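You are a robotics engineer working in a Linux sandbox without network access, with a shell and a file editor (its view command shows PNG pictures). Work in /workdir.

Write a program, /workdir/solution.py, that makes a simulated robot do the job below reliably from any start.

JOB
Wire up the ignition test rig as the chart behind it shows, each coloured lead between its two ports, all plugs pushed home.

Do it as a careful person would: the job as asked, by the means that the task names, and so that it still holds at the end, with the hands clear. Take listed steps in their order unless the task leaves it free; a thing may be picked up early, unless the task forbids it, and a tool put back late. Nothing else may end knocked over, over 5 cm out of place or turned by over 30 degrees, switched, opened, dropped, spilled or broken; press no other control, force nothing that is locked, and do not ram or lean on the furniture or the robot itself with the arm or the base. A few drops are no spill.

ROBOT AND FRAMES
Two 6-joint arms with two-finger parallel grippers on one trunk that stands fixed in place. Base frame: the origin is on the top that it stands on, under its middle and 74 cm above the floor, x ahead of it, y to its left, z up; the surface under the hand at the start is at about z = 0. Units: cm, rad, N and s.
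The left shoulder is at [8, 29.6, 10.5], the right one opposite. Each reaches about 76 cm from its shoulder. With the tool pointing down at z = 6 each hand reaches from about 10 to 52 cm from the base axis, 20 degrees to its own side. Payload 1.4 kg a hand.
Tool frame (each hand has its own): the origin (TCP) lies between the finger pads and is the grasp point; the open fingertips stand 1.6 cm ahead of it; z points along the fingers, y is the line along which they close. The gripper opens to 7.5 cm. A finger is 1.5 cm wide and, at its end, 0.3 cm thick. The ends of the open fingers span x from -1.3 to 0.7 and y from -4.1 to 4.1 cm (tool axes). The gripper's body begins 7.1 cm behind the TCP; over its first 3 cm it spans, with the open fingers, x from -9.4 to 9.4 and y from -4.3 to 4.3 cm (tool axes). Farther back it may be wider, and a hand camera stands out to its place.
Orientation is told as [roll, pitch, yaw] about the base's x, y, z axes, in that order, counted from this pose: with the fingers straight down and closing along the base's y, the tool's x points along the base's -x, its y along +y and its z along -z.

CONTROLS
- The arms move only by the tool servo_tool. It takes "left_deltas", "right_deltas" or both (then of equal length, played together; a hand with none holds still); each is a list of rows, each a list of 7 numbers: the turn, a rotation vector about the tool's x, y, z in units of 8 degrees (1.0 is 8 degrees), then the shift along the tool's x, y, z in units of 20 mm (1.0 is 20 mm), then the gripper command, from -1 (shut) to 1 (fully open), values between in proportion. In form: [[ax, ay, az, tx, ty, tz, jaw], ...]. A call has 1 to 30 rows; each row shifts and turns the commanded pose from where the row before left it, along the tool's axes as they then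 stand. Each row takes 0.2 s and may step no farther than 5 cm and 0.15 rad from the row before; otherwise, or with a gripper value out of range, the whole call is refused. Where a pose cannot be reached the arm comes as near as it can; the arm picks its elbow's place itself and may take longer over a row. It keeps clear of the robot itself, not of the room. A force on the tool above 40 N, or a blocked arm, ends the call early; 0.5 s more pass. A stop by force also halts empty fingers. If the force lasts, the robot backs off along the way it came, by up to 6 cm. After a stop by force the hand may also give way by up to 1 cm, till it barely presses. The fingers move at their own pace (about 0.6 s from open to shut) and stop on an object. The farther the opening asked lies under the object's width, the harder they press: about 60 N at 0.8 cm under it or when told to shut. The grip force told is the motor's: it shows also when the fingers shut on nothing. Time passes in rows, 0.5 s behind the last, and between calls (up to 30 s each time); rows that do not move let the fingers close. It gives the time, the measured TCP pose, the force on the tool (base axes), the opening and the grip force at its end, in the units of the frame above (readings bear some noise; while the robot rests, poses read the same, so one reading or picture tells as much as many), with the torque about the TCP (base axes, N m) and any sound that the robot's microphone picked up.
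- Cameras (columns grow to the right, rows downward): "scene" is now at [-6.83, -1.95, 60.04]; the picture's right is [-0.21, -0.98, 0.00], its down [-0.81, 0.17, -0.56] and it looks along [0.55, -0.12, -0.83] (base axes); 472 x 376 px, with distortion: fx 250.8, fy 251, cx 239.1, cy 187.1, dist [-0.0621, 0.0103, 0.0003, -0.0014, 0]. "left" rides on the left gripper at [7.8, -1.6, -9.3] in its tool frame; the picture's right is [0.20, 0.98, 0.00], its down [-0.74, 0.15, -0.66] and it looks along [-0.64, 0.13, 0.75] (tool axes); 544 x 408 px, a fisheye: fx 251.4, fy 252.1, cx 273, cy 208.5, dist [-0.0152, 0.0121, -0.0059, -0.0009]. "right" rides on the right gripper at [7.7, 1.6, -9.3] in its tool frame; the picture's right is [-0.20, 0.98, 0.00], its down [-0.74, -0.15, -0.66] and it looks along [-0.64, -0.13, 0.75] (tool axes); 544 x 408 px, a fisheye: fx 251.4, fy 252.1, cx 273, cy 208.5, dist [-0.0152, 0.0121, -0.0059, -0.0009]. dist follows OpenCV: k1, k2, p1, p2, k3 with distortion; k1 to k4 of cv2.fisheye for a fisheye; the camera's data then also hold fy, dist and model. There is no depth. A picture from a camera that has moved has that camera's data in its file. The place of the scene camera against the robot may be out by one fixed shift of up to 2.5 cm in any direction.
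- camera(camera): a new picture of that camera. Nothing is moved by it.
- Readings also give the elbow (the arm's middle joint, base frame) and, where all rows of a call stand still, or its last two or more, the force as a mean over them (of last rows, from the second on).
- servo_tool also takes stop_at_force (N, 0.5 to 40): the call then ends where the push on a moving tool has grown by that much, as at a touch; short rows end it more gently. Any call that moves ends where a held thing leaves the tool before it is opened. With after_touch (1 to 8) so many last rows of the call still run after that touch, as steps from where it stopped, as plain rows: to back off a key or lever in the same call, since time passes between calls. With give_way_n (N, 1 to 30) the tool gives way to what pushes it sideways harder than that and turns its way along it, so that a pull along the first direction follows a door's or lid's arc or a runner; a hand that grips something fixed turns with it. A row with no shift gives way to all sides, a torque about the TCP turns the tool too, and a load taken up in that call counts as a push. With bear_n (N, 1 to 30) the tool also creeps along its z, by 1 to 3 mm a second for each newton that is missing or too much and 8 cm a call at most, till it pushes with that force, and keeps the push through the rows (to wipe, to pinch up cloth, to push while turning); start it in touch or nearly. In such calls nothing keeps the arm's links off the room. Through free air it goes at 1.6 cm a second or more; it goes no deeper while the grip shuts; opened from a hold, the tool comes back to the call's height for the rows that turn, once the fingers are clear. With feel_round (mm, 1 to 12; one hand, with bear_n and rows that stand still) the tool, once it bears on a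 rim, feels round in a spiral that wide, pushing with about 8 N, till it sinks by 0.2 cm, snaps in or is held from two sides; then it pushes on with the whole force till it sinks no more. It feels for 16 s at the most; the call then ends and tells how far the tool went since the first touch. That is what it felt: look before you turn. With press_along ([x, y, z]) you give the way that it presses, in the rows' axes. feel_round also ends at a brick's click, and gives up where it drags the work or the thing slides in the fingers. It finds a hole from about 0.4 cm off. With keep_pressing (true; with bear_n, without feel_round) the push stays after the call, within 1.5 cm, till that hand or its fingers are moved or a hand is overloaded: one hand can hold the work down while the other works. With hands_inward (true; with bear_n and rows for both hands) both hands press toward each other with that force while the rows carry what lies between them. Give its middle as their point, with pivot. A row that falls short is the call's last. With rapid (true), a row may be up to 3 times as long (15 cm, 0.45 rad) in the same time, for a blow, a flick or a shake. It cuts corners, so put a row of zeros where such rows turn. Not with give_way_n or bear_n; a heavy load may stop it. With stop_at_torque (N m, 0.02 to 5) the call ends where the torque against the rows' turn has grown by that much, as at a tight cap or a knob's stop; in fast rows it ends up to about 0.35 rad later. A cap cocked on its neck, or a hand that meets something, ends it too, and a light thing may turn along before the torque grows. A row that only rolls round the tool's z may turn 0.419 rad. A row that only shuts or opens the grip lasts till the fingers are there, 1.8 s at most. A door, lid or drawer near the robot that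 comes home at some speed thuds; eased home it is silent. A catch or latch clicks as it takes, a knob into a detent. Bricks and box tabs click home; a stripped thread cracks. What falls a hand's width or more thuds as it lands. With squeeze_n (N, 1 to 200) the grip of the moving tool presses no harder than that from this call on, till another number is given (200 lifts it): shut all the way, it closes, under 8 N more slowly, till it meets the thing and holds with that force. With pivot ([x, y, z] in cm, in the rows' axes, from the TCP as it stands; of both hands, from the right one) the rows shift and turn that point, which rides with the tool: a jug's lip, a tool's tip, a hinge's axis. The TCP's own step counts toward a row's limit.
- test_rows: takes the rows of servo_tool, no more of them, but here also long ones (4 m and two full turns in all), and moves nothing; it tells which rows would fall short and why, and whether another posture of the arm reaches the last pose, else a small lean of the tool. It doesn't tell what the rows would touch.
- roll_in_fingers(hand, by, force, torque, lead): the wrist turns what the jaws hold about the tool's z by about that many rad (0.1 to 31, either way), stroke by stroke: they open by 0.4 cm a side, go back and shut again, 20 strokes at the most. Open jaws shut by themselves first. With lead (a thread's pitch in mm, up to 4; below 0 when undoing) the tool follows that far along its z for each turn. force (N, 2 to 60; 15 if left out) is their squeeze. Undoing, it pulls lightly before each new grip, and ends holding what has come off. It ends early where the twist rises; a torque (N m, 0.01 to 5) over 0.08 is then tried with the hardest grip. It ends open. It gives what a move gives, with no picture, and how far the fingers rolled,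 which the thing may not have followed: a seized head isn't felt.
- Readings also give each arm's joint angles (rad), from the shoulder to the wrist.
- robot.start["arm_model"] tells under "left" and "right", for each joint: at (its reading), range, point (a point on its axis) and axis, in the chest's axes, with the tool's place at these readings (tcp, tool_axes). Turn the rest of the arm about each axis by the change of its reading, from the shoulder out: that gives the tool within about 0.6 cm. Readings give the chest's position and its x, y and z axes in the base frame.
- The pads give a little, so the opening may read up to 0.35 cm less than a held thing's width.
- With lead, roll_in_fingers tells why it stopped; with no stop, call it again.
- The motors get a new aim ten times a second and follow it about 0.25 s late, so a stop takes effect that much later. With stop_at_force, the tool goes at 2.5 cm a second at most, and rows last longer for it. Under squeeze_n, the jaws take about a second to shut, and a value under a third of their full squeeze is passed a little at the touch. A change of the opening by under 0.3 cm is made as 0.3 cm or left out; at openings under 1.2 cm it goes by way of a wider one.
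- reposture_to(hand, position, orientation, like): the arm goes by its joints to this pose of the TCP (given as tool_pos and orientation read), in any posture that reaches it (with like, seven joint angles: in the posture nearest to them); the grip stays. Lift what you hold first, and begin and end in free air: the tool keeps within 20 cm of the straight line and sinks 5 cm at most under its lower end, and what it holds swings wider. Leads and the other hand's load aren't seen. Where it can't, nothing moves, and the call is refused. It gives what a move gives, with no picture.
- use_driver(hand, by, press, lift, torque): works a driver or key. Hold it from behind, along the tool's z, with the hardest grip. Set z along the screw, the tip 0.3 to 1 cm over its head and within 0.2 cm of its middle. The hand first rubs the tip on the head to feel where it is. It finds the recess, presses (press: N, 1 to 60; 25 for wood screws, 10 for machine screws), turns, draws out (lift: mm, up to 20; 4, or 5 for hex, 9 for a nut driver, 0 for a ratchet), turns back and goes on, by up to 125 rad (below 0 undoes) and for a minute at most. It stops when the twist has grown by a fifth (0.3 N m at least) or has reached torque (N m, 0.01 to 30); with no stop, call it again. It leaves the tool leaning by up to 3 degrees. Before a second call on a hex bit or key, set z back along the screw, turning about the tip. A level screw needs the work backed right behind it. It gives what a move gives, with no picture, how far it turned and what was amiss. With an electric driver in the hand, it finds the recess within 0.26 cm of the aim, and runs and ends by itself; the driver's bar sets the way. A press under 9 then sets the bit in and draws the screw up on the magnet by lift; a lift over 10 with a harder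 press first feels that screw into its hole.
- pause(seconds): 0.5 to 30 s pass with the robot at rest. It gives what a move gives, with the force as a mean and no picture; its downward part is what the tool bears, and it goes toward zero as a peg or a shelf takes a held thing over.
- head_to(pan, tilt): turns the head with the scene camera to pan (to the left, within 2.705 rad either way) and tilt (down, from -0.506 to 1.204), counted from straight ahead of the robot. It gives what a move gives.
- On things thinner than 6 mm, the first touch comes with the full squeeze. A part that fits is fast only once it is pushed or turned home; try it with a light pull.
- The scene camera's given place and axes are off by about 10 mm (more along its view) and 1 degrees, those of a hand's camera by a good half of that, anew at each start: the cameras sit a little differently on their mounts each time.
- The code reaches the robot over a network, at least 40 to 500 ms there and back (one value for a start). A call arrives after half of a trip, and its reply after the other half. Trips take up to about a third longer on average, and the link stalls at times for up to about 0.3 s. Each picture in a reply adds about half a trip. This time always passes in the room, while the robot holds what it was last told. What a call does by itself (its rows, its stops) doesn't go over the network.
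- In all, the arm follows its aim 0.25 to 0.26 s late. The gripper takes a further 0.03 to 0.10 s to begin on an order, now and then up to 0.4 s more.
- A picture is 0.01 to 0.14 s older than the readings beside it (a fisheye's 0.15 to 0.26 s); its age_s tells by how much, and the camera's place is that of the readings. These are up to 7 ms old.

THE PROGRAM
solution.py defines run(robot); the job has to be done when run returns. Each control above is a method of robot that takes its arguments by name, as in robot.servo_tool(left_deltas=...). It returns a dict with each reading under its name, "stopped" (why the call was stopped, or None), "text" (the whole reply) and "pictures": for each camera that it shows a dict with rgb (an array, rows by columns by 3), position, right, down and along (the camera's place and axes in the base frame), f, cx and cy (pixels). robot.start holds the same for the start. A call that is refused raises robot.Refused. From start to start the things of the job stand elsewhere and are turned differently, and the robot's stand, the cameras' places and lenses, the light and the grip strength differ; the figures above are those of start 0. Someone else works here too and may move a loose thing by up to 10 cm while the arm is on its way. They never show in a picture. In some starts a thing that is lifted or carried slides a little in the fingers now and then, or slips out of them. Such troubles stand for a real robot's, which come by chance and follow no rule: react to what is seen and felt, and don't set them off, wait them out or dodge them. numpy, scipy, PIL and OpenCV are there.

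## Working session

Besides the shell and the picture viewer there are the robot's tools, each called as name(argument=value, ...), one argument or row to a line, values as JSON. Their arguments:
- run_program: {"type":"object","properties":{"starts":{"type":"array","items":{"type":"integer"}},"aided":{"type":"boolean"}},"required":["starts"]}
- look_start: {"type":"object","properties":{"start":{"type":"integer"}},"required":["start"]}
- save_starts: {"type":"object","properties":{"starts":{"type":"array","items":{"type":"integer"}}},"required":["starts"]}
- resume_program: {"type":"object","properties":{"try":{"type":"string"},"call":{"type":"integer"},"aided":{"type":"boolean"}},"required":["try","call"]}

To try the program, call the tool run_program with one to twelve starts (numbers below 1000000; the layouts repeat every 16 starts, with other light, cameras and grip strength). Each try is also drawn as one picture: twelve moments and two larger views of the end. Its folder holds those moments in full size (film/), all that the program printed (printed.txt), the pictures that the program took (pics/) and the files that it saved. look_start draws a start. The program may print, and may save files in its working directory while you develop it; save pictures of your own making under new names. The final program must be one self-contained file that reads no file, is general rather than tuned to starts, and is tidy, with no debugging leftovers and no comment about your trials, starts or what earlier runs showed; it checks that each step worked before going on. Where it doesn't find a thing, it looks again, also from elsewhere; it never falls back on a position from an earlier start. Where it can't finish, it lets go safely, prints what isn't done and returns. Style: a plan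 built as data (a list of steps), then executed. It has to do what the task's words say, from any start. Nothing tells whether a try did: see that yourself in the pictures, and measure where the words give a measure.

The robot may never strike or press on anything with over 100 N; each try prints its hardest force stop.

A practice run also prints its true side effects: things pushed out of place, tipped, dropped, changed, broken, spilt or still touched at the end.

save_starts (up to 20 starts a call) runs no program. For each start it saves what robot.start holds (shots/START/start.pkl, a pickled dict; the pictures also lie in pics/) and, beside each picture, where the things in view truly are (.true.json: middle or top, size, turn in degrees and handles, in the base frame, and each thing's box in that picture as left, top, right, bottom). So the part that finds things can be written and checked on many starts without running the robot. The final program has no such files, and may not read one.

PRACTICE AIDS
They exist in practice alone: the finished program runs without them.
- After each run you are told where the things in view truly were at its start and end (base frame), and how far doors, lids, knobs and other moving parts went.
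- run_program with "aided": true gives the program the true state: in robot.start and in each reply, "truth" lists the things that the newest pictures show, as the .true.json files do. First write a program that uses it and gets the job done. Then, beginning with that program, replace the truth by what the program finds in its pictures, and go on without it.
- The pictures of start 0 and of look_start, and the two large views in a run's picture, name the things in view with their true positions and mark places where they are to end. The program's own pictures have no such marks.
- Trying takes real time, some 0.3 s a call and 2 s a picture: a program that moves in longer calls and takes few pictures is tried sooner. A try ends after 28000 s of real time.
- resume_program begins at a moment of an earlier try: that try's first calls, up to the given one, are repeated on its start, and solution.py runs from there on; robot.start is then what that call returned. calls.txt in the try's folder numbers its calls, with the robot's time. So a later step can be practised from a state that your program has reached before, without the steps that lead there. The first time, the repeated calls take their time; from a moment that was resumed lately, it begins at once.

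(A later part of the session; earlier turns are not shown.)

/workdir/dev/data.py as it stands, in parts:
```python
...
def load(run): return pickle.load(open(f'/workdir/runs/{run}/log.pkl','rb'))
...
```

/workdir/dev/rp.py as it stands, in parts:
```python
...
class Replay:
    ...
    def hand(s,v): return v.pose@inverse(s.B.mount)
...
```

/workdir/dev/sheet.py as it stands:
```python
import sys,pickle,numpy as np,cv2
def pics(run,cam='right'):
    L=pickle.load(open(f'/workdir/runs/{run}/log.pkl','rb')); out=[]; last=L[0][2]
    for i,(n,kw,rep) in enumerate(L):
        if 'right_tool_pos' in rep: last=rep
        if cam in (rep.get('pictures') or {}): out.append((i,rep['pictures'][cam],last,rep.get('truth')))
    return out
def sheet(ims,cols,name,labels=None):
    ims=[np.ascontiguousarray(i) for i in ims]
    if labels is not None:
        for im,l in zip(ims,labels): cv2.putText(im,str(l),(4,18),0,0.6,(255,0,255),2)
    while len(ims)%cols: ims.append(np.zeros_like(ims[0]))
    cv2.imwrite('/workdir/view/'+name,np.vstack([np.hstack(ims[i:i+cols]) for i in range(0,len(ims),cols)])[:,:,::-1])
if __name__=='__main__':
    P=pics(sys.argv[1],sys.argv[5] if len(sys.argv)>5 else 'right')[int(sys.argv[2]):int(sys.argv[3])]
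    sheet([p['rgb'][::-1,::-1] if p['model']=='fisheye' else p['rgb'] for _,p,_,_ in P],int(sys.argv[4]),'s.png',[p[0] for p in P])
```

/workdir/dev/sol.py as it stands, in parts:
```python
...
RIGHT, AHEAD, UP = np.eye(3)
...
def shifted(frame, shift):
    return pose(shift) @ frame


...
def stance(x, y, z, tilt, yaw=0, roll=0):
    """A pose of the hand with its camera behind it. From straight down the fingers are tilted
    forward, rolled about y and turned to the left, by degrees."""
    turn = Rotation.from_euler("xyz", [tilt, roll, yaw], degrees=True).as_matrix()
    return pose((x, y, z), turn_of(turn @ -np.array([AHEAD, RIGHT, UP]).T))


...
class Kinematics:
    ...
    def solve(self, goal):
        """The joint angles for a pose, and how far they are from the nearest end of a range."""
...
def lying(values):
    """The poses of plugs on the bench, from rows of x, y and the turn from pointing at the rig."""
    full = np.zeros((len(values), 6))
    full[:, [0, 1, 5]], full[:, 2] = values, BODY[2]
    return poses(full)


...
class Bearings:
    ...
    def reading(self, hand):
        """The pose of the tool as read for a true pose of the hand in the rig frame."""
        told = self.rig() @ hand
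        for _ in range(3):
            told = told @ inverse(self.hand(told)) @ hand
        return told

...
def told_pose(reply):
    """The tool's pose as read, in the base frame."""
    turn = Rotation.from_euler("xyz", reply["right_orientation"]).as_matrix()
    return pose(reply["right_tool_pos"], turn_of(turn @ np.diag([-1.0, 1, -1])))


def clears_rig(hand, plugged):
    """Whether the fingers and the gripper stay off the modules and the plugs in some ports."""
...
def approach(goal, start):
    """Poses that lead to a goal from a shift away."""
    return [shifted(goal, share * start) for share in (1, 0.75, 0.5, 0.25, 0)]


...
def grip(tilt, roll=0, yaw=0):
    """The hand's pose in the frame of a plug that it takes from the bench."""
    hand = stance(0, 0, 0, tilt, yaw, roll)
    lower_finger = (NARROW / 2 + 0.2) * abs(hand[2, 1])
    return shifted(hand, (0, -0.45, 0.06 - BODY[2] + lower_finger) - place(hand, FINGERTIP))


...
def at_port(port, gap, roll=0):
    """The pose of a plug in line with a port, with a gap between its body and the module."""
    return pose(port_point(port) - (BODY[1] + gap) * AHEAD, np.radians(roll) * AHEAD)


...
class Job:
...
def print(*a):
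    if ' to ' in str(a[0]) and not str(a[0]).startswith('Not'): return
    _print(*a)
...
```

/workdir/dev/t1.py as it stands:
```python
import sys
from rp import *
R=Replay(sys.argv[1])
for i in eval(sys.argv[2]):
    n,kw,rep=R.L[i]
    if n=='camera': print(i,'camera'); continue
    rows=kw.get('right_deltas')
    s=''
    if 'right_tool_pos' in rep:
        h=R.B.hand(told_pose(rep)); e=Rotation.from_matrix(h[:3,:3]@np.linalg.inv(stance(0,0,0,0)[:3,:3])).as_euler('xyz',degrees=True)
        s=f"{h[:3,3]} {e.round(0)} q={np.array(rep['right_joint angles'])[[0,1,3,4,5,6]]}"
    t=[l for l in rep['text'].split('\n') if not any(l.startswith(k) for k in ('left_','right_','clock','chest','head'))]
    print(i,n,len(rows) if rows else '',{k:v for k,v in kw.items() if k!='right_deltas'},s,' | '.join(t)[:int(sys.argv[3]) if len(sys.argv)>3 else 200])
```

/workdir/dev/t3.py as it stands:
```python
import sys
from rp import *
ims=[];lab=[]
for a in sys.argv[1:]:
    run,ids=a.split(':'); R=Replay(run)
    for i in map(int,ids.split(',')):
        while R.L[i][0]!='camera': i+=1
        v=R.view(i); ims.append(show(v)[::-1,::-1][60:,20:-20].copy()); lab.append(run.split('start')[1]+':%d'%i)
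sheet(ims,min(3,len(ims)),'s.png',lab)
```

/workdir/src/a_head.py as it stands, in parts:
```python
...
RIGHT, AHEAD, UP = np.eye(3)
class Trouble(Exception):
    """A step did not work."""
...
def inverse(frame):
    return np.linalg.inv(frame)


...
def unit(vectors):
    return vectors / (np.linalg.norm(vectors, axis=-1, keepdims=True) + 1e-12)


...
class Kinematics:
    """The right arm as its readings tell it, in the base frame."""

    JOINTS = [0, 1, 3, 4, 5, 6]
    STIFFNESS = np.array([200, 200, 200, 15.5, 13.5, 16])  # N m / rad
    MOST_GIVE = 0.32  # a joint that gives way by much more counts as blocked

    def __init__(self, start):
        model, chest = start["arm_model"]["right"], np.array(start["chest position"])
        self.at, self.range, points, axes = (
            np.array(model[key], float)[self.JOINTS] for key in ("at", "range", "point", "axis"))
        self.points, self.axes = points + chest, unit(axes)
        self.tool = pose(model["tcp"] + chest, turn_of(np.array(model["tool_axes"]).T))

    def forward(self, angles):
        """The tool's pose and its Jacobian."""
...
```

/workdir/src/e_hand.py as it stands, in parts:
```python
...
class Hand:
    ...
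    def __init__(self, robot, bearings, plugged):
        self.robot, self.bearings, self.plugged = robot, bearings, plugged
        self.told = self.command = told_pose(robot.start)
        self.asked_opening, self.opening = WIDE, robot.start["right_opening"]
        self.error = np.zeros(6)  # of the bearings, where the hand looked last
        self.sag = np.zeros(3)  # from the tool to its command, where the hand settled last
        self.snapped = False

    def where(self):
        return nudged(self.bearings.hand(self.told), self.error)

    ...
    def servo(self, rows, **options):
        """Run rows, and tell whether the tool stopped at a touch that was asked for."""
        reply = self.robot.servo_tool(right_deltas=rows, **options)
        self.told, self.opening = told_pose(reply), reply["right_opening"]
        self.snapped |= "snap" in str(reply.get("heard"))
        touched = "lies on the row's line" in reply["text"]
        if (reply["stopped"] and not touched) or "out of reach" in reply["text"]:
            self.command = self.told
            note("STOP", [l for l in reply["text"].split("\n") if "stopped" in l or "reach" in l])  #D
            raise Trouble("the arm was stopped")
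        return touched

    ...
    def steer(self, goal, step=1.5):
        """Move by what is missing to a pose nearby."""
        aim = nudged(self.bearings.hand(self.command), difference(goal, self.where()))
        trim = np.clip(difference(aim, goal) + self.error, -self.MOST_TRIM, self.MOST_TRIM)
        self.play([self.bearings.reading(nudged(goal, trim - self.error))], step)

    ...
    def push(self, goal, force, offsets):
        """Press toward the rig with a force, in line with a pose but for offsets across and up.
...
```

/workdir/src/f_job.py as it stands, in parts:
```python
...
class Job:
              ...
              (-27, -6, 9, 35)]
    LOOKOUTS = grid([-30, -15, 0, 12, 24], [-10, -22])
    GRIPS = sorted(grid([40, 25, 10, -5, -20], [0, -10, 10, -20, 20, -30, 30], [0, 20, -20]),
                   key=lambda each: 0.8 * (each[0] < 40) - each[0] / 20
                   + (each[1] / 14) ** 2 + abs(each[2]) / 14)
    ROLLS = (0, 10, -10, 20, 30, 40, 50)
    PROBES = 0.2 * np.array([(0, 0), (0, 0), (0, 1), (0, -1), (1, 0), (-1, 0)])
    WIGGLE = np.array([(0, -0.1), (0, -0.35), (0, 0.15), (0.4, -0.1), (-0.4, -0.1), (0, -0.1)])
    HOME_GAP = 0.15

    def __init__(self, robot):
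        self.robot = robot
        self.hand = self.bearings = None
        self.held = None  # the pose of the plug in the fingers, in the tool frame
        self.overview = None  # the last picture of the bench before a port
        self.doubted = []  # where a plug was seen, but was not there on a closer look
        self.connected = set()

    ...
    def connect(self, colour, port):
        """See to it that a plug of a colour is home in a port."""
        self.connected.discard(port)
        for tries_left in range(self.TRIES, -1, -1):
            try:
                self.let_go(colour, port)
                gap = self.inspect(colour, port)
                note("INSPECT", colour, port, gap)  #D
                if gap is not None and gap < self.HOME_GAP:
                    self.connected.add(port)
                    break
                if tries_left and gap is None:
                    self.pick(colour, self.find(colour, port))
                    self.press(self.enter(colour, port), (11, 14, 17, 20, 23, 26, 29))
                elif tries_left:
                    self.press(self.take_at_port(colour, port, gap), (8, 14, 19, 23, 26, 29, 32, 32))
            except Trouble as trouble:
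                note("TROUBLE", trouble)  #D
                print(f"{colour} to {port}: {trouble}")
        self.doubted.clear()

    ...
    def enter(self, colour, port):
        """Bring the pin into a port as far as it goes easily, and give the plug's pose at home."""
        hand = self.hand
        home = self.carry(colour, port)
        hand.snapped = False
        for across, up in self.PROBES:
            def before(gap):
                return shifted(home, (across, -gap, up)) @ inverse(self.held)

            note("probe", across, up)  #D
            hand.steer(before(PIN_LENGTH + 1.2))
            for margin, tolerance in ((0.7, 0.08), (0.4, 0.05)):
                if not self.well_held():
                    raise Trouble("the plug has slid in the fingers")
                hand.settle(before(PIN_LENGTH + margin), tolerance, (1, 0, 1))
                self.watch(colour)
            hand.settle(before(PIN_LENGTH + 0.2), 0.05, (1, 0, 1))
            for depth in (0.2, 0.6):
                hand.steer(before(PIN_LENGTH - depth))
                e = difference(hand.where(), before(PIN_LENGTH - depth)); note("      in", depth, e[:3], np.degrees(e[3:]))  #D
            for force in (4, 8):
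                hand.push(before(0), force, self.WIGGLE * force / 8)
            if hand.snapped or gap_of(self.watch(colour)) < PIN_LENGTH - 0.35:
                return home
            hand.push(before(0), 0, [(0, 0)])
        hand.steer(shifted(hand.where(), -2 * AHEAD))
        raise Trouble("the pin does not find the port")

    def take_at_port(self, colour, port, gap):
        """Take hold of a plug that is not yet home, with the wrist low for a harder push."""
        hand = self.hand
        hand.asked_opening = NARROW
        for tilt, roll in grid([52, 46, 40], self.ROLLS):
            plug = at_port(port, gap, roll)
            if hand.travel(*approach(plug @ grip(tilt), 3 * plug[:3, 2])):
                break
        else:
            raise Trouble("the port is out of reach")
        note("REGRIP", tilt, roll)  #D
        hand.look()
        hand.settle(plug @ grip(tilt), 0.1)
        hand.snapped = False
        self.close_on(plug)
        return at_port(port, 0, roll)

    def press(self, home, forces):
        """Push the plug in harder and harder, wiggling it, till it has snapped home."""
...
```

View /workdir/view/s.png

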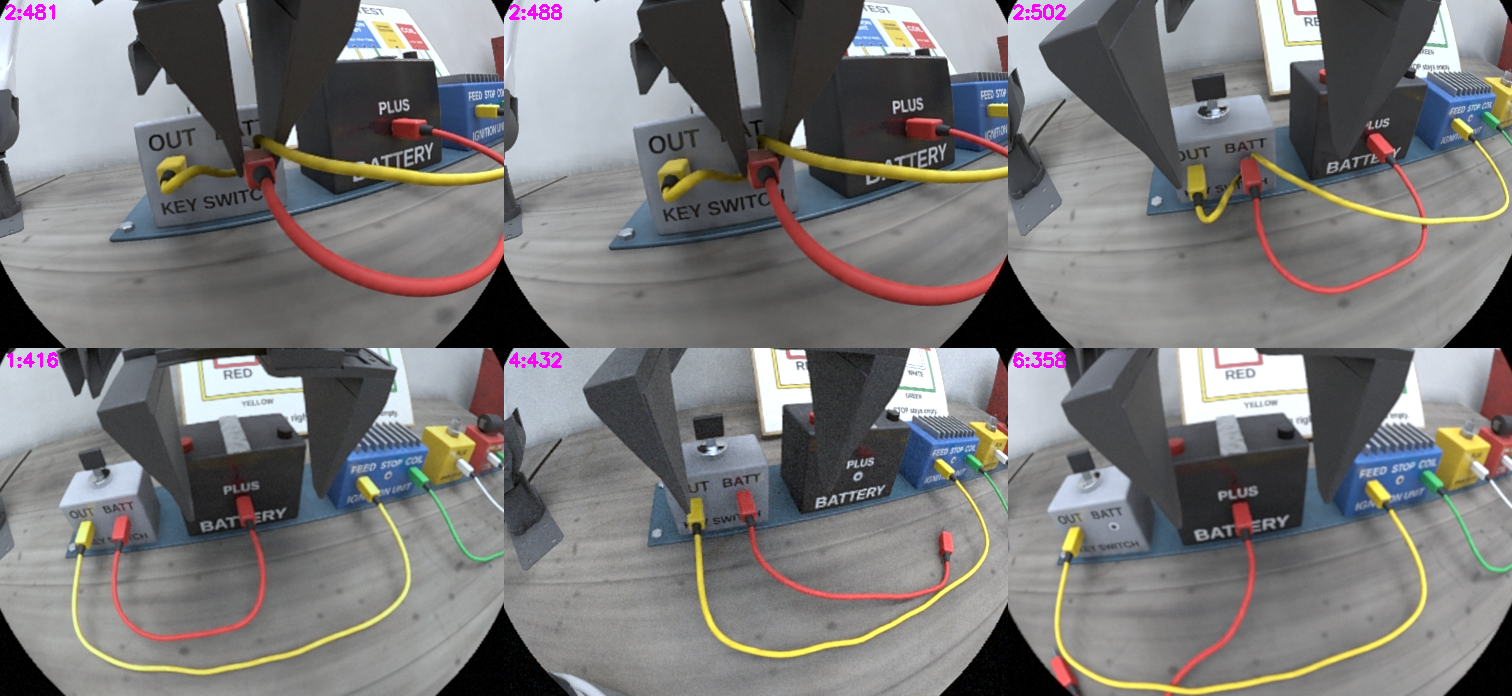

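```bash
cd /workdir/dev; cat rp.py; python3 - <<'E'
import pickle
L,X,B=pickle.load(open('/workdir/runs/018_start2/log.pkl','rb'))
for i in range(484,500):
    print(i,L[i][0],L[i][2].get('heard'))
print(L[502][2]['truth'][:30])
E
```

```text
import sys,pickle,importlib
import sol
from sol import *
from sheet import sheet
np.set_printoptions(suppress=True,linewidth=200,precision=2)
class Replay:
    def __init__(s,run):
        s.L,s.X,b=pickle.load(open(f'/workdir/runs/{run}/log.pkl','rb'))
        s.B=Bearings(Kinematics(s.L[0][2]),np.eye(4),b['told_mount']); s.B.values=b['values']; s.B.mount=b['mount']; s.B.marks=[Mark(*m) for m in b['marks']]
        s.notes=open(f'/workdir/runs/{run}/notes.txt').read().split('\n')
    def view(s,i):
        v=View(s.L[i][2]['pictures']['right']); s.B.expect(v); v.seen=s.B.fix(v); return v
    def hand(s,v): return v.pose@inverse(s.B.mount)
def show(v): return (np.clip(v.rgb/2,0,1)**.8*255).astype(np.uint8)
def crop(v,point,half=45,z=4,plugs=(),im=None):
    c=np.round(v.pixels(np.array(point,float))).astype(int); im=show(v) if im is None else im
    if im.ndim==2: im=np.repeat((np.clip(im,0,1)*255).astype(np.uint8)[...,None],3,2)
    im=cv2.getRectSubPix(im,(2*half+1,2*half+1),tuple(map(float,c))); im=cv2.resize(im,None,fx=z,fy=z,interpolation=cv2.INTER_CUBIC)
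    for p,col in zip(plugs,[(255,0,255),(0,255,255),(0,255,0)]):
        pts,n,w=outline(BODY,BODY_ROUNDING,place(inverse(p),[v.pose[:3,3]]),5); pts=np.vstack([pts[0][w[0]>0],[[0,2.7,0],[0,-1.3,0],[0,-2.3,0]]])
        for q in v.pixels(place(p,pts)): cv2.circle(im,tuple(np.round((q-c+half+.5)*z-.5).astype(int)),1,col,-1)
    return im[::-1,::-1]
if __name__=='__main__':
    R=Replay(sys.argv[1]); ids=[int(x) for x in sys.argv[2].split(',')]
    ims=[]
    for i in ids:
        v=R.view(i); im=show(v).copy()
        for p,q in v.seen: cv2.circle(im,tuple(np.round(q).astype(int)),3,(255,0,255),1)
        ims.append(im[::-1,::-1])
    sheet(ims,min(3,len(ims)),'s.png',ids)
484 servo_tool None
485 servo_tool None
486 servo_tool None
487 servo_tool None
488 camera None
489 servo_tool None
490 servo_tool None
491 servo_tool None
492 servo_tool None
493 servo_tool None
494 servo_tool None
495 servo_tool None
496 servo_tool None
497 servo_tool None
498 servo_tool None
499 servo_tool None
[{'name': 'red lead', 'centre': [20.4, -5.9, 3.3], 'corners': [[19.6, 1.3, 4.2], [16.2, -3.6, 3.2], [22.5, -10.2, 3.0], [27.7, -6.3, 4.1]], 'top_z': 4.2}, {'name': 'red plug', 'centre': [21.3, 2.9, 4.2], 'size': [1.2, 1.2, 5.0], 'yaw': -46.0, 'tilt': 90, 'foot_top_z': [3.6, 4.9]}, {'name': 'red plug', 'centre': [29.3, -4.7, 4.2], 'size': [1.2, 1.2, 5.0], 'yaw': -44.0, 'tilt': 90, 'foot_top_z': [3.6, 4.8]}, {'name': 'yellow lead', 'centre': [24.3, -7.1, 4.2], 'corners': [[16.4, 3.0, 4.2], [29.1, -18.5, 3.5], [36.1, -15.0, 4.1], [21.7, 4.0, 3.4]], 'top_z': 5.7}, {'name': 'yellow plug', 'centre': [18.7, 5.9, 4.2], 'size': [1.2, 1.2, 5.0], 'yaw': -43.0, 'tilt': 90, 'foot_top_z': [3.5, 4.8]}, {'name': 'yellow plug', 'centre': [37.8, -13.4, 4.2], 'size': [1.2, 1.2, 5.0], 'yaw': -45.0, 'tilt': 90, 'foot_top_z':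 [3.6, 4.8]}, {'name': 'green lead', 'centre': [45.4, -34.6, 1.8], 'corners': [[41.6, -20.3, 4.1], [36.2, -26.5, 2.1], [54.0, -43.6, 2.3], [59.8, -38.5, 4.2]], 'top_z': 4.2}, {'name': 'green plug', 'centre': [43.3, -18.7, 4.2], 'size': [1.2, 1.2, 5.0], 'yaw': -45.0, 'tilt': 90, 'foot_top_z': [3.6, 4.8]}, {'name': 'green plug', 'centre': [61.4, -36.9, 4.2], 'size': [1.2, 1.2, 5.0], 'yaw': -45.0, 'tilt': 90, 'foot_top_z': [3.6, 4.8]}, {'name': 'white lead', 'centre': [50.0, -35.3, 4.3], 'corners': [[49.2, -27.9, 4.2], [46.3, -33.4, 5.3], [51.9, -39.4, 3.5], [57.0, -35.7, 4.2]], 'top_z': 5.3}, {'name': 'white plug', 'centre': [50.8, -26.2, 4.2], 'size': [1.2, 1.2, 5.0], 'yaw': -45.0, 'tilt': 90, 'foot_top_z': [3.6, 4.8]}, {'name': 'white plug', 'centre': [58.6, -34.0, 4.2], 'size': [1.2, 1.2, 5.0], 'yaw': -45.0, 'tilt': 90, 'foot_top_z': [3.6, 4.8]}]
```

```bash
cd /workdir/dev; python3 t3.py 018_start2:410,452,455,462,470,474
```

```text
(no output)
```

View /workdir/view/s.png

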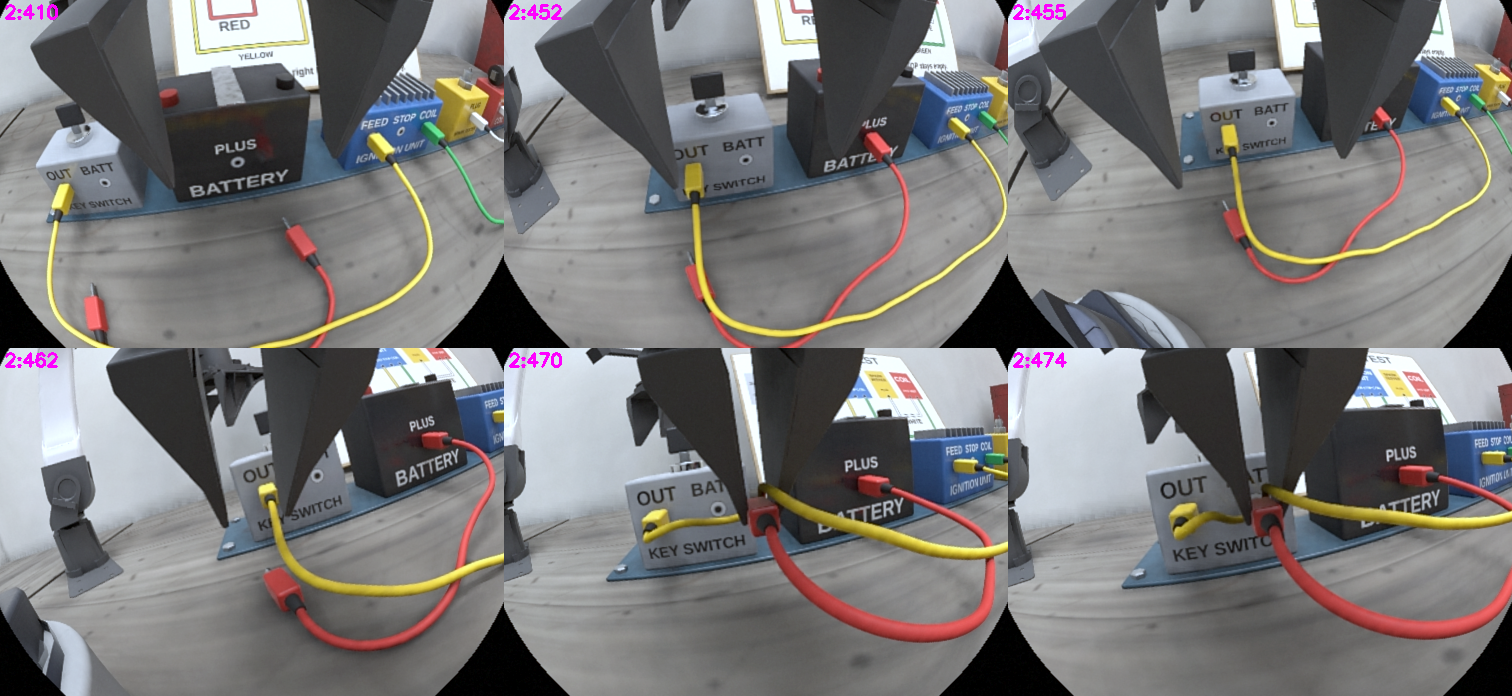

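```bash
cd /workdir/dev; python3 sm.py '018_*' | cut -c1-330; python3 sm.py '017_*' | grep clean; python3 - <<'E'
import pickle,glob,collections
c=collections.Counter()
for d in glob.glob('/workdir/runs/01[78]_*'):
    L,X,B=pickle.load(open(d+'/log.pkl','rb'))
    for n,kw,r in L:
        if r.get('heard'): c[n,str(r['heard'])[:80]]+=1
for k,v in c.most_common(20): print(v,k)
E
grep -n "def press" -A12 ../runs/017_start1/solution.py
```

```text
018_start1 clean: 14/0.13 11/0.00 17/0.02 17/0.08 17/-0.00 14/0.05 17/0.00
   g:UNIT @141 pick(35 -5 9 grip 40 -10 -20) p snap14 gap=-0.08 
018_start2 clean: 17/-0.06 14/0.01 20/-0.01 14/-0.09 23/0.09 17/0.03
   y:OUT @334 pick(-32 -12 11 grip -5 0 -20) !342:the plug has to be taken anew lay(-25.00,-10.00) @369 pick(-24 -10 -4) p snap17 gap=0.01 
   r:BATT @461 pick(-31 -7 9 grip 40 10 0) p gap=0.13
018_start3 clean: 14/-0.06 14/-0.00 17/0.00 17/0.08 17/0.05
   g:COIL @133 pick(2 -7 0) p p p snap14 gap=0.06 
   g:UNIT !259:no plug is seen !266:the port is out of reach @274 pick(31 -7 2) p snap14 gap=-0.07 
   y:OUT @339 pick(-31 -8 -4 grip 25 0 0) !346:the plug has to be taken anew lay(-29.00,-6.00) @367 pick(-29 -5 -1) p snap20 gap=-0.01 
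018_start4 clean: 14/-0.02 14/-0.00 20/-0.00 14/-0.03 20/-0.02 14/-0.00 14/0.14
   y:FEED @319 pick(6 -10 -58) !328:the plug has to be taken anew lay(-3.80,-6.00) @345 pick(-3 -5 2) p snap17 gap=-0.06 
018_start5 clean: 17/-0.01 11/-0.04 14/-0.09 17/-0.01 17/0.03
   y:OUT @260 pick(-18 -5 -32) roll30 p STOPreach, approached as far as the arm can: row 1 (row 1: the arm would meet the robot's body !276:the arm was stopped lay(-26.00,-6.00) @331 pick(-25 -5 -2) roll40 p snap17 gap=-0.05 
   y:FEED @389 pick(2 -20 -64 grip 40 -10 0) p snap23 gap=-0.00 
   r:BATT @453 pick(-28 -11 -10 grip 25 10 0) !460:the plug has to be taken anew lay(-26.00,-6.00) @487 pick(-26 -5 -7 grip 40 0 20) p snap17 gap=0.02 
018_start6 clean: 14/-0.07 11/-0.02 20/-0.02 14/-0.09 17/-0.08 14/-0.04
   y:OUT @278 pick(-30 -10 9 grip 40 10 20) p snap11 gap=0.01 
   r:BATT @369 pick(-32 -11 39 grip 40 10 0) p snap14 gap=0.09
018_start7 clean: 14/-0.00 23/-0.01 23/-0.01 23/0.05 20/0.12 14/0.05
   w:SPARK @78 pick(30 -7 -18) p snap14 gap=0.15 regrip52/0 STOPright hand): the force on the tool passed its limit at 40 N (the readings are from after t !123:the arm was stopped gap=0.01 
   g:UNIT @158 pick(32 -10 19 grip 40 -10 0) p snap11 gap=0.01 
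018_start8 clean: 11/0.04 14/0.08 20/-0.04 20/0.08 20/0.01 14/-0.06
   g:UNIT @135 pick(32 -6 8) STOPreach, approached as far as the arm can: row 1 (row 1: the arm can't take that pose from t !137:the arm was stopped STOPreach, approached as far as the arm can: row 2 (row 2: the arm can't take that pose from t @149 pick(32 -6 4) p snap14 gap=-0.13 
   y:OUT @292 pick(-35 -6 25 grip 40 10 0) p snap14 gap=-0.03 
017_start1 clean: 14/0.02 11/-0.02 20/-0.00 14/-0.01
017_start2 clean: 14/-0.01 23/-0.01 14/-0.11 17/-0.03 23/-0.04 23/-0.06
017_start3 clean: 14/0.00 17/-0.03 14/-0.10 17/-0.02 23/-0.05
017_start5 clean: 14/0.02 11/0.00 20/-0.00 14/-0.09 20/0.06
017_start8 clean: 14/0.01 20/0.00 11/-0.07 23/-0.02
017_start9 clean: 14/0.01 14/-0.06 20/-0.03 20/-0.03 20/-0.07
106 ('servo_tool', 'snap')
1153:    def press(self, home, forces):
1154-        """Push the plug in harder and harder, wiggling it, till it has snapped home."""
1155-        goal = home @ inverse(self.held)
1156-        for force in forces:
1157-            seating = self.hand.snapped
1158-            self.hand.push(goal, force, self.WIGGLE)
1159-            if seating:
1160-                break
1161-        self.hand.push(goal, 0, [(0, 0)])
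1162-
1163-    def let_go(self, port):
1164-        """Leave what the fingers hold in its port or on the bench, and lift the hand off it."""
1165-        hand = self.hand
```

```bash
cd /workdir/dev; for d in ../runs/017_start*; do echo $d; grep -h " push \|INSPECT.* [-0-9.]*$\|STOP" $d/notes.txt | awk '($2=="push" && $4=="True" && $3>0){printf "%s:%s|%s,%s,%s ", $3,$6,$(NF-2),$(NF-1),$NF} $2=="INSPECT"{print $5,$6} $2=="STOP"{printf "STOP "}'; done | cut -c1-170 | head -56
```

```text
../runs/017_start1
14:0.17|[-12.90,-8.20,-1.20] 17:0.33|[-17.20,-11.40,-0.50] PLUG 0.02
11:0.17|[-11.60,-6.70,-1.30] 14:0.37|[-16.20,-11.30,2.00] SPARK -0.02
20:0.28|[-15.90,-11.40,-5.30] 23:0.39|[-20.20,-15.20,-2.70] COIL -0.00
STOP STOP 14:0.29|[-15.70,-10.20,0.40] 17:0.50|[-19.70,-14.90,3.00] UNIT -0.08
14:0.17|[-5.00,-1.60,-8.30] 17:0.30|[-9.90,-5.90,-4.40] BATT -0.01
20:0.21|[-10.10,-5.90,-5.30] 23:0.31|[-16.40,-13.30,-3.60] OUT -0.10
STOP ../runs/017_start2
14:-0.00|[-10.70,-4.20,-6.10] 17:0.26|[-11.90,-7.90,-3.40] PLUG -0.01
17:0.41|[-16.70,-10.90,-0.50] 20:0.56|[-19.80,-13.90,2.20] SPARK -0.10
23:0.45|[-14.00,-10.40,-8.70] 23:0.48|[-16.80,-12.00,-7.30] COIL -0.01
14:0.71|[-16.20,-9.70,0.80] 17:0.91|[-20.90,-14.30,5.10] UNIT -0.11
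17:0.39|[-5.40,-0.40,-9.80] 20:0.47|[-11.10,-8.10,-5.00] BATT -0.03
23:0.32|[-7.60,-7.20,-18.00] 23:0.41|[-14.90,-12.80,-8.30] PLUS -0.04
17:0.49|[-6.50,-1.20,-8.90] 20:0.60|[-15.10,-10.80,0.00] OUT -0.06
23:0.50|[-7.60,-7.40,-8.70] 23:0.53|[-18.20,-13.70,-3.40] FEED -0.06
../runs/017_start3
14:0.19|[-11.40,-7.10,-3.10] 17:0.33|[-17.60,-11.60,1.80] PLUG 0.00
17:0.31|[-11.30,-6.80,-6.10] 20:0.43|[-16.70,-11.90,-2.20] COIL -0.03
14:0.47|[-16.40,-10.90,1.50] 17:0.66|[-20.40,-14.20,4.30] UNIT -0.10
17:0.41|[-5.80,-1.90,-5.90] 20:0.55|[-9.50,-7.70,-2.90] BATT -0.02
PLUS 0.36
STOP PLUS 0.32
19:0.42|[-11.00,-9.30,-6.80] STOP PLUS -0.01
23:0.69|[-12.50,-8.40,-5.10] 23:0.71|[-14.50,-16.50,-2.90] OUT -0.20
23:0.28|[-11.90,-10.90,-11.80] 23:0.45|[-14.80,-11.40,-9.10] FEED -0.05
../runs/017_start5
14:0.16|[-11.00,-5.90,-5.50] 17:0.26|[-15.90,-11.40,-2.10] PLUG 0.02
11:0.14|[-10.80,-5.10,-3.20] 14:0.30|[-14.30,-10.10,1.10] SPARK 0.00
20:0.24|[-13.20,-9.30,-9.20] 23:0.33|[-15.10,-13.80,-2.30] COIL -0.00
14:0.46|[-14.70,-8.50,-2.30] 17:0.64|[-18.80,-14.90,1.70] UNIT -0.09
17:0.24|[-9.40,-6.40,-5.10] 20:0.31|[-16.10,-12.30,-0.90] BATT -0.01
20:0.55|[-9.00,-7.60,-14.90] 23:0.58|[-15.40,-10.40,-13.10] PLUS 0.06
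STOP STOP STOP FEED 0.23
../runs/017_start8
14:0.09|[-11.40,-6.90,-4.50] 17:0.25|[-13.90,-13.50,1.40] PLUG 0.01
STOP STOP STOP 11:0.10|[-9.30,-5.50,-1.80] 14:0.37|[-15.30,-10.00,1.70] SPARK -0.05
20:0.34|[-13.50,-8.20,-8.30] 23:0.42|[-15.60,-13.30,-2.90] COIL 0.00
11:0.51|[-12.40,-6.90,-0.20] 14:0.74|[-17.20,-10.60,1.50] UNIT -0.07
14:0.26|[-5.40,-1.90,-6.70] 17:0.34|[-10.50,-7.10,-3.30] BATT -0.06
17:0.22|[-5.00,-4.80,-13.20] 20:0.40|[-9.80,-8.90,-11.90] PLUS -0.00
23:0.51|[-11.10,-9.90,-2.30] STOP OUT -0.14
23:0.39|[-11.90,-7.80,-17.20] 23:0.41|[-14.00,-11.50,-5.60] FEED -0.02
../runs/017_start9
14:0.14|[-7.00,-5.60,-3.50] 17:0.28|[-17.50,-12.10,2.20] PLUG 0.01
14:0.47|[-12.40,-8.00,-5.10] 17:0.69|[-17.60,-13.90,-2.80] SPARK -0.06
20:0.40|[-8.50,-6.90,-9.10] 23:0.50|[-16.40,-12.60,-8.50] COIL -0.03
14:0.36|[-13.70,-8.00,-0.30] 17:0.57|[-18.30,-12.50,-0.70] UNIT -0.12
20:0.57|[-10.10,-5.60,-8.00] 23:0.66|[-12.70,-10.00,-9.90] BATT -0.02
20:0.46|[-0.40,0.50,-19.90] 23:0.53|[-12.10,-10.90,-15.10] PLUS -0.03
17:0.54|[-5.90,-1.30,-11.20] 20:0.62|[-9.80,-5.70,-8.20] OUT -0.07
20:0.23|[-8.50,-7.50,-7.90] 23:0.46|[-17.60,-13.20,-7.20] FEED -0.07
```

```bash
cd /workdir/dev; python3 t1.py 018_start8 'range(133,142)' 260 | cut -c1-380; grep -n "^ 13[3-9] " ../runs/018_start8/notes.txt | cut -c1-200; echo; python3 t1.py 018_start3 'range(250,272)' 200 | cut -c1-300; awk '$1>=240 && $1<=275' ../runs/018_start3/notes.txt | cut -c1-160 | grep -v "push\|settle"
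```

```text
133 camera
134 test_rows 22 {}  every row is in reach
135 servo_tool 10 {} [33.02 -7.31  6.53] [40. -1.  8.] q=[-0.37  1.11  0.4   1.34  0.94 -1.27] right joints allow a turn about the tool's z of: [0.0, -0.698]
136 camera
137 servo_tool 4 {} [33.45 -7.09  6.13] [40. -2.  8.] q=[-0.37  1.14  0.37  1.34  0.93 -1.27] right hand out of reach, approached as far as the arm can: row 1 (row 1: the arm can't take that pose from this posture; short by 0.8 cm and 0.0 rad) | right joints allow a turn about the tool's z of: [0.0, -0.698]
138 servo_tool 4 {} [32.89 -7.22  3.13] [41.  2.  8.] q=[-0.38  1.19  0.4   1.33  0.91 -1.27] right hand out of reach, approached as far as the arm can: row 2 (row 2: the arm can't take that pose from this posture; short by 1.0 cm and 0.0 rad) | right joints allow a turn about the tool's z of: [0.0, -0.698] | stops so far: 1, the hardest at 40 N | stop
139 test_rows 12 {}  every row is in reach
140 servo_tool 10 {} [27.56 -6.97 11.23] [ 20.  -1. -20.] q=[-0.2   0.87  0.62  1.3   1.39 -0.65] right joints allow a turn about the tool's z of: [2.793, -1.396] | stops so far: 1, the hardest at 40 N
141 camera
136: 133    look 8 [0.01 -0.01 -0.01] [-0.03 0.04 -0.14]
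137: 133    cand green [32.52 -6.54] 8.23 0.93 [1.41 0.12]
138: 133    cand green [3.58 -9.61] 7.64 0.98 [1.46 0.04]
139: 135 PICK green [32.52 -6.54] 8.23 grip [40  0  0]
140: 136    look 0 [0.00 0.00 0.00] [0.00 0.00 0.00]
141: 137 STOP ["right hand out of reach, approached as far as the arm can: row 1 (row 1: the arm can't take that pose from this posture; short by 0.8 cm and 0.0 rad)"]
142: 137 TROUBLE the arm was stopped
143: 138 STOP ["right hand out of reach, approached as far as the arm can: row 2 (row 2: the arm can't take that pose from this posture; short by 1.0 cm and 0.0 rad)", 'stopped in row 2 (right hand): 

250 test_rows 25 {}  right hand would fall short: row 1 (row 1: joint 4 at its end (1 is at the shoulder); short by 0.5 cm and 0.0 rad; another posture of the arm reaches the last pose)
251 test_rows 25 {}  right hand would fall short: row 1 (row 1: joint 4 at its end (1 is at the shoulder); short by 0.5 cm and 0.0 rad; another posture of the arm reaches the last pose)
252 test_rows 25 {}  right hand would fall short: row 1 (row 1: joint 4 at its end (1 is at the shoulder); short by 0.5 cm and 0.0 rad; another posture of the arm reaches the last pose)
253 test_rows 25 {}  right hand would fall short: row 1 (row 1: joint 4 at its end (1 is at the shoulder); short by 0.5 cm and 0.0 rad; another posture of the arm reaches the last pose)
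254 test_rows 26 {}  right hand would fall short: row 1 (row 1: joint 4 at its end (1 is at the shoulder); short by 0.5 cm and 0.0 rad; another posture of the arm reaches the last pose)
255 test_rows 26 {}  right hand would fall short: row 1 (row 1: joint 4 at its end (1 is at the shoulder); short by 0.5 cm and 0.0 rad; another posture of the arm reaches the last pose)
256 test_rows 26 {}  right hand would fall short: row 1 (row 1: joint 4 at its end (1 is at the shoulder); short by 0.5 cm and 0.0 rad; another posture of the arm reaches the last pose)
257 test_rows 26 {}  right hand would fall short: row 1 (row 1: joint 4 at its end (1 is at the shoulder); short by 0.5 cm and 0.0 rad; another posture of the arm reaches the last pose)
258 test_rows 26 {}  right hand would fall short: row 1 (row 1: joint 4 at its end (1 is at the shoulder); short by 0.5 cm and 0.0 rad; another posture of the arm reaches the last pose)
259 test_rows 26 {}  right hand would fall short: row 1 (row 1: joint 4 at its end (1 is at the shoulder); short by 0.5 cm and 0.0 rad; another posture of the arm reaches the last pose)
260 test_rows 3 {}  right hand would fall short: row 1 (row 1: joint 4 at its end (1 is at the shoulder); short by 0.5 cm and 0.0 rad; another posture of the arm reaches the last pose)
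261 test_rows 28 {}  right hand would fall short: row 1 (row 1: joint 4 at its end (1 is at the shoulder); short by 0.5 cm and 0.0 rad; another posture of the arm reaches the last pose)
262 test_rows 5 {}  right hand would fall short: row 1 (row 1: joint 4 at its end (1 is at the shoulder); short by 0.5 cm and 0.0 rad; another posture of the arm reaches the last pose)
263 test_rows 26 {}  right hand would fall short: row 1 (row 1: joint 4 at its end (1 is at the shoulder); short by 0.5 cm and 0.0 rad; another posture of the arm reaches the last pose)
264 test_rows 8 {}  right hand would fall short: row 1 (row 1: joint 4 at its end (1 is at the shoulder); short by 0.5 cm and 0.0 rad; another posture of the arm reaches the last pose)
265 test_rows 28 {}  right hand would fall short: row 1 (row 1: joint 4 at its end (1 is at the shoulder); short by 0.5 cm and 0.0 rad; another posture of the arm reaches the last pose)
266 servo_tool 13 {} [-4.9  -8.98 10.93] [25.  0.  0.] q=[ 0.39 -0.19  2.09  0.82  1.42 -0.33] right joints allow a turn about the tool's z of: [2.618, -1.745]
267 test_rows 19 {}  every row is in reach
268 servo_tool 14 {} [27.58 -6.76 11.02] [ 20.  -0. -20.] q=[-0.2   1.03  0.33  1.48  1.38 -0.58] right joints allow a turn about the tool's z of: [0.0, -1.396]
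269 camera
270 test_rows 7 {}  every row is in reach
271 servo_tool 7 {} [23.95 -9.85 10.9 ] [20.  0. -0.] q=[-0.22  0.72  0.9   1.33  1.31 -0.95] right joints allow a turn about the tool's z of: [3.142, -1.047]
 242 lookout skip -15 -10
 247 lookout skip -15 -22
 253 lookout skip -30 -10
 259 lookout skip -30 -22
 259 TROUBLE no plug is seen
 266 TROUBLE the port is out of reach
 269    look 2 [0.07 0.10 0.14] [0.30 -0.13 -0.03]
 269 INSPECT green COIL UNIT None
 272    look 4 [0.01 -0.01 0.06] [0.09 0.16 -0.09]
 272    cand green [31.24 -7.43] 2.64 0.97 [1.51 0.12]
 274 PICK green [31.24 -7.43] 2.64 grip [40  0  0]
 275    look 5 [0.02 -0.09 0.03] [0.01 0.34 0.09]
 275    cand green [31.19 -7.41] 2.84 1.10 [2.57 -0.47]
 275    plug [31.19 -7.41 0.60] [-0.00 -0.00 2.84] truth [31.82 -8.02 0.60] -41.00 90
```

```bash
cd /workdir/dev; python3 - <<'E'
from rp import *
import glob
R=Replay('018_start3')
print(R.B.arm.range.T)
for run in ['018_start3','018_start8','018_start1','018_start5']:
    R=Replay(run)
    out=[]
    for i,(n,kw,rep) in enumerate(R.L):
        if n=='servo_tool':
            q=np.array(rep['right_joint angles'])[[0,1,3,4,5,6]]
            if q[2]<0.55:
                s=R.B.arm.solve(told_pose(rep))
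                h=R.B.hand(told_pose(rep))
                out.append('%d %s q%.2f/%.2f'%(i,np.round(h[:3,3]).astype(int),q[2],s[0][2]))
    print(run,'; '.join(out)[:900])
E
```

```text
[[-2.58 -1.54  0.03 -1.54  0.03 -2.06]
 [ 3.02  2.06  3.05  1.54  3.11  2.06]]
018_start3 201 [28 -7 11] q0.30/0.35; 268 [28 -7 11] q0.33/0.36; 319 [28 -7 11] q0.32/0.33
018_start8 135 [33 -7  7] q0.40/0.40; 137 [33 -7  6] q0.37/0.38; 138 [33 -7  3] q0.40/0.39
018_start1 149 [31 -6  6] q0.46/0.46; 176 [29 -2  8] q0.51/0.51
018_start5 
```

```bash
cd /workdir/dev; python3 - <<'E'
from rp import *
for run in ['018_start3','018_start8','018_start1','018_start7','018_start2']:
    R=Replay(run); B=R.B
    q=lambda g:'%.2f'%B.arm.solve(B.reading(g))[0][2] if B.arm.solve(B.reading(g))[1]>0 else ' -- '
    x=29.5
    print(run,'inspect',[q(stance(*e)) for e in ((x, -6, 11, 10), (x - 2, -7, 11, 20, -20), (x - 7, -8, 11, 20, -30), (x - 3, -7, 9, 35))],
     'insert',[q(at_port('COIL UNIT',g)@grip(40)) for g in (4,0)],q(shifted(at_port('COIL UNIT',3)@grip(40),(1.8,-1,.6))), q(shifted(at_port('COIL UNIT',0)@grip(52),(0,0,3))),
     'survey',[q(stance(*e)) for e in Job.SURVEY[:3]])
    print('   ',[q(stance(24,y,*e)) for y in (-10,-22) for e in ((12, 5), (11, 20), (11, 20, -30))], 'spark',[q(stance(*e)) for x in [25.5] for e in ((x, -6, 11, 10), (x - 2, -7, 11, 20, -20))])
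E
grep -h "PICK \(green\|white\)" ../runs/01[578]_*/notes.txt | awk '{gsub(/\[/,"");gsub(/\]/,""); if ($4>28) print $3,$4,$5,$6,$8,$9,$10}' | sort -k2 -n | tail -12
```

```text
018_start3 inspect [' -- ', '0.41', '1.11', '1.02'] insert ['1.00', '0.84'] 0.78 1.06 survey ['1.59', '1.08', '1.16']
    [' -- ', '0.91', '1.09', '1.06', '1.25', '1.39'] spark [' -- ', '0.94']
018_start8 inspect [' -- ', '0.60', '1.15', '1.11'] insert ['1.09', '0.95'] 0.91 1.15 survey ['1.62', '1.13', '1.24']
    [' -- ', '1.00', '1.14', '1.14', '1.31', '1.43'] spark [' -- ', '1.01']
018_start1 inspect [' -- ', ' -- ', '1.02', '0.96'] insert ['0.94', '0.75'] 0.69 1.00 survey ['1.55', '1.00', '1.11']
    [' -- ', '0.83', '1.00', '1.02', '1.22', '1.35'] spark [' -- ', '0.84']
018_start7 inspect [' -- ', ' -- ', '0.99', '0.93'] insert ['0.91', '0.70'] 0.64 0.98 survey ['1.53', '0.98', '1.09']
    [' -- ', '0.79', '0.97', '0.98', '1.19', '1.33'] spark [' -- ', '0.80']
018_start2 inspect [' -- ', '0.66', '1.18', '1.11'] insert ['1.10', '0.96'] 0.91 1.15 survey ['1.65', '1.16', '1.24']
    [' -- ', '1.02', '1.16', '1.14', '1.30', '1.44'] spark [' -- ', '1.04']
green 32.49 -6.53 4.74 40 0 0
green 32.52 -6.54 8.23 40 0 0
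green 32.66 -6.09 -2.72 40 0 0
green 32.68 -6.10 -3.13 40 0 0
green 32.82 -6.09 10.61 40 0 0
green 33.63 -10.52 -13.01 40 0 0
green 34.98 -5.73 -13.04 40 0 0
green 34.98 -5.78 -14.29 40 0 0
green 35.01 -5.75 -14.27 40 0 0
green 35.38 -5.68 9.74 40 -10 -20
green 35.97 -10.11 -24.58 40 0 0
green 36.01 -10.06 -25.43 40 0 0
```

```bash
cd /workdir/dev; python3 - <<'E'
from rp import *
for run in ['018_start1','018_start7','018_start8']:
    R=Replay(run); B=R.B
    def el(g):
        s=B.arm.solve(B.reading(g)); return s[0][2] if s[1]>0.02 else -1
    for x,y,a in [(32.5,-6.5,8),(35.4,-5.7,10),(35,-5.7,-14),(36,-10,-25),(36,-6,30),(39,-8,0),(42,-10,0),(40,-20,20)]:
        p=lying(np.array([[x,y,np.radians(a)]]))[0]; out=[]
        for m in (0.35,0.5,0.55):
            for g in Job.GRIPS:
                way=approach(p@grip(*g),4.5*UP)
                if all(clears_rig(w,[]) for w in way) and min(el(way[0]),el(way[-1]))>m:
                    out.append(str(g.astype(int))+'%.2f'%el(way[0])); break
            else: out.append('none')
        print(run,x,y,a,out)
E
```

```text
018_start1 32.5 -6.5 8 ['[ 40 -10   0]0.87', '[ 40 -10   0]0.87', '[ 40 -10   0]0.87']
018_start1 35.4 -5.7 10 ['[ 40 -10 -20]0.91', '[ 40 -10 -20]0.91', '[ 40 -10 -20]0.91']
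018_start1 35 -5.7 -14 ['[40  0  0]0.61', '[40  0  0]0.61', '[40  0  0]0.61']
018_start1 36 -10 -25 ['[40  0  0]0.94', '[40  0  0]0.94', '[40  0  0]0.94']
018_start1 36 -6 30 ['[ 40 -20 -20]0.89', '[ 40 -20 -20]0.89', '[ 40 -20 -20]0.89']
018_start1 39 -8 0 ['[ 40 -10 -20]0.77', '[ 40 -10 -20]0.77', '[ 40 -10 -20]0.77']
018_start1 42 -10 0 ['[ 40 -20   0]0.47', '[ 40 -20 -20]0.89', '[ 40 -20 -20]0.89']
018_start1 40 -20 20 ['[ 40 -20 -20]0.98', '[ 40 -20 -20]0.98', '[ 40 -20 -20]0.98']
018_start7 32.5 -6.5 8 ['[ 40 -10   0]0.83', '[ 40 -10   0]0.83', '[ 40 -10   0]0.83']
018_start7 35.4 -5.7 10 ['[ 40 -10 -20]0.87', '[ 40 -10 -20]0.87', '[ 40 -10 -20]0.87']
018_start7 35 -5.7 -14 ['[40  0  0]0.55', '[40  0  0]0.55', '[40  0  0]0.55']
018_start7 36 -10 -25 ['[40  0  0]0.92', '[40  0  0]0.92', '[40  0  0]0.92']
018_start7 36 -6 30 ['[ 40 -20 -20]0.85', '[ 40 -20 -20]0.85', '[ 40 -20 -20]0.85']
018_start7 39 -8 0 ['[ 40 -10 -20]0.73', '[ 40 -10 -20]0.73', '[ 40 -10 -20]0.73']
018_start7 42 -10 0 ['[ 40 -20 -20]0.86', '[ 40 -20 -20]0.86', '[ 40 -20 -20]0.86']
018_start7 40 -20 20 ['[ 40 -20 -20]0.95', '[ 40 -20 -20]0.95', '[ 40 -20 -20]0.95']
018_start8 32.5 -6.5 8 ['[40  0  0]0.44', '[ 40 -10   0]1.04', '[ 40 -10   0]1.04']
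018_start8 35.4 -5.7 10 ['[ 40 -10   0]0.61', '[ 40 -10   0]0.61', '[ 40 -10   0]0.61']
018_start8 35 -5.7 -14 ['[40  0  0]0.85', '[40  0  0]0.85', '[40  0  0]0.85']
018_start8 36 -10 -25 ['[40  0  0]1.09', '[40  0  0]1.09', '[40  0  0]1.09']
018_start8 36 -6 30 ['[ 40 -10 -20]0.45', '[ 40 -20 -20]1.06', '[ 40 -20 -20]1.06']
018_start8 39 -8 0 ['[ 40 -10   0]0.46', '[ 40   0 -20]0.51', '[ 40 -10 -20]0.96']
018_start8 42 -10 0 ['[ 40 -10 -20]0.68', '[ 40 -10 -20]0.68', '[ 40 -10 -20]0.68']
018_start8 40 -20 20 ['[ 40 -10 -20]0.57', '[ 40 -10 -20]0.57', '[ 40 -10 -20]0.57']
```

```bash
cd /workdir/src; python3 - <<'E'
import re
def sub(f,a,b):
    s=open(f).read(); assert s.count(a)==1,(f,a,s.count(a)); open(f,'w').write(s.replace(a,b))
sub('a_head.py','''    MOST_GIVE = 0.32  # a joint that gives way by much more counts as blocked
''','''    MOST_GIVE = 0.32  # a joint that gives way by much more counts as blocked
    LEAST_BEND = 0.55  # of the elbow, which has to follow small moves near full stretch
''')
sub('a_head.py','''        self.points, self.axes = points + chest, unit(axes)
''','''        self.range[2, 0] = self.LEAST_BEND
        self.points, self.axes = points + chest, unit(axes)
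''')
sub('e_hand.py','''        self.snapped = False

''','''        self.load = 0.0  # the force on the tool as read, in N
        self.snapped = False

''')
sub('e_hand.py','''        self.snapped |= "snap"''','''        self.load = np.linalg.norm(reply["right_wrist_force"])
        self.snapped |= "snap"''')
sub('f_job.py','''    HOME_GAP = 0.15
''','''    MOST_LOAD = 32  # N
''')
sub('f_job.py','''        """See to it that a plug of a colour is home in a port."""
        self.connected.discard(port)
''','''        """See to it that a plug of a colour is home in a port: it was heard to snap in and is seen
        close to the module, or it is seen hard against it."""
        self.hand.snapped = port in self.connected
        self.connected.discard(port)
''')
sub('f_job.py','''gap < self.HOME_GAP:''','''gap < (0.2 if self.hand.snapped else 0.02):''')
sub('f_job.py','''                    self.press(self.take_at_port(colour, port, gap), (8, 14, 19, 23, 26, 29, 32, 32))
''','''                    self.press(self.take_at_port(port, gap), (8, 14, 19, 23, 26, 29, 32, 32))
                    if not self.hand.snapped:
                        self.pull_out()
''')
sub('f_job.py','def take_at_port(self, colour, port, gap):','def take_at_port(self, port, gap):')
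sub('f_job.py','''        """Push the plug in harder and harder, wiggling it, till it has snapped home."""
        goal = home @ inverse(self.held)
        for force in forces:
            self.hand.push(goal, force, self.WIGGLE)
            if self.hand.snapped:
                break
        self.hand.push(goal, 0, [(0, 0)])
''','''        """Push the plug in harder and harder, wiggling it, till it snaps, and then seat it."""
        hand, goal = self.hand, home @ inverse(self.held)
        for force in forces:
            hand.push(goal, force, self.WIGGLE)
            if hand.load > self.MOST_LOAD:
                break
            if hand.snapped:
                hand.push(goal, min(force + 3, 23), self.WIGGLE / 2)
                break
        hand.push(goal, 0, [(0, 0)])

    def pull_out(self):
        """Draw out a plug that does not go home, as when a lead is caught before it."""
        self.hand.steer(shifted(self.hand.where(), -4 * AHEAD), 0.3)
        raise Trouble("the plug does not go home")
''')
sub('f_job.py','''        hand.steer(shifted(hand.where(), -2 * AHEAD))
        raise Trouble("the pin does not find the port")
''','''        self.pull_out()
''')
E
grep -n "pull_out" -B3 -A3 f_job.py | head -60
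```

```text
124-                elif tries_left:
125-                    self.press(self.take_at_port(port, gap), (8, 14, 19, 23, 26, 29, 32, 32))
126-                    if not self.hand.snapped:
127:                        self.pull_out()
128-            except Trouble as trouble:
129-                note("TROUBLE", trouble)  #D
130-                print(f"{colour} to {port}: {trouble}")
--
280-            if hand.snapped or gap_of(self.watch(colour)) < PIN_LENGTH - 0.35:
281-                return home
282-            hand.push(before(0), 0, [(0, 0)])
283:        self.pull_out()
284-
285-    def take_at_port(self, port, gap):
286-        """Take hold of a plug that is not yet home, with the wrist low for a harder push."""
--
311-                break
312-        hand.push(goal, 0, [(0, 0)])
313-
314:    def pull_out(self):
315-        """Draw out a plug that does not go home, as when a lead is caught before it."""
316-        self.hand.steer(shifted(self.hand.where(), -4 * AHEAD), 0.3)
317-        raise Trouble("the plug does not go home")
```

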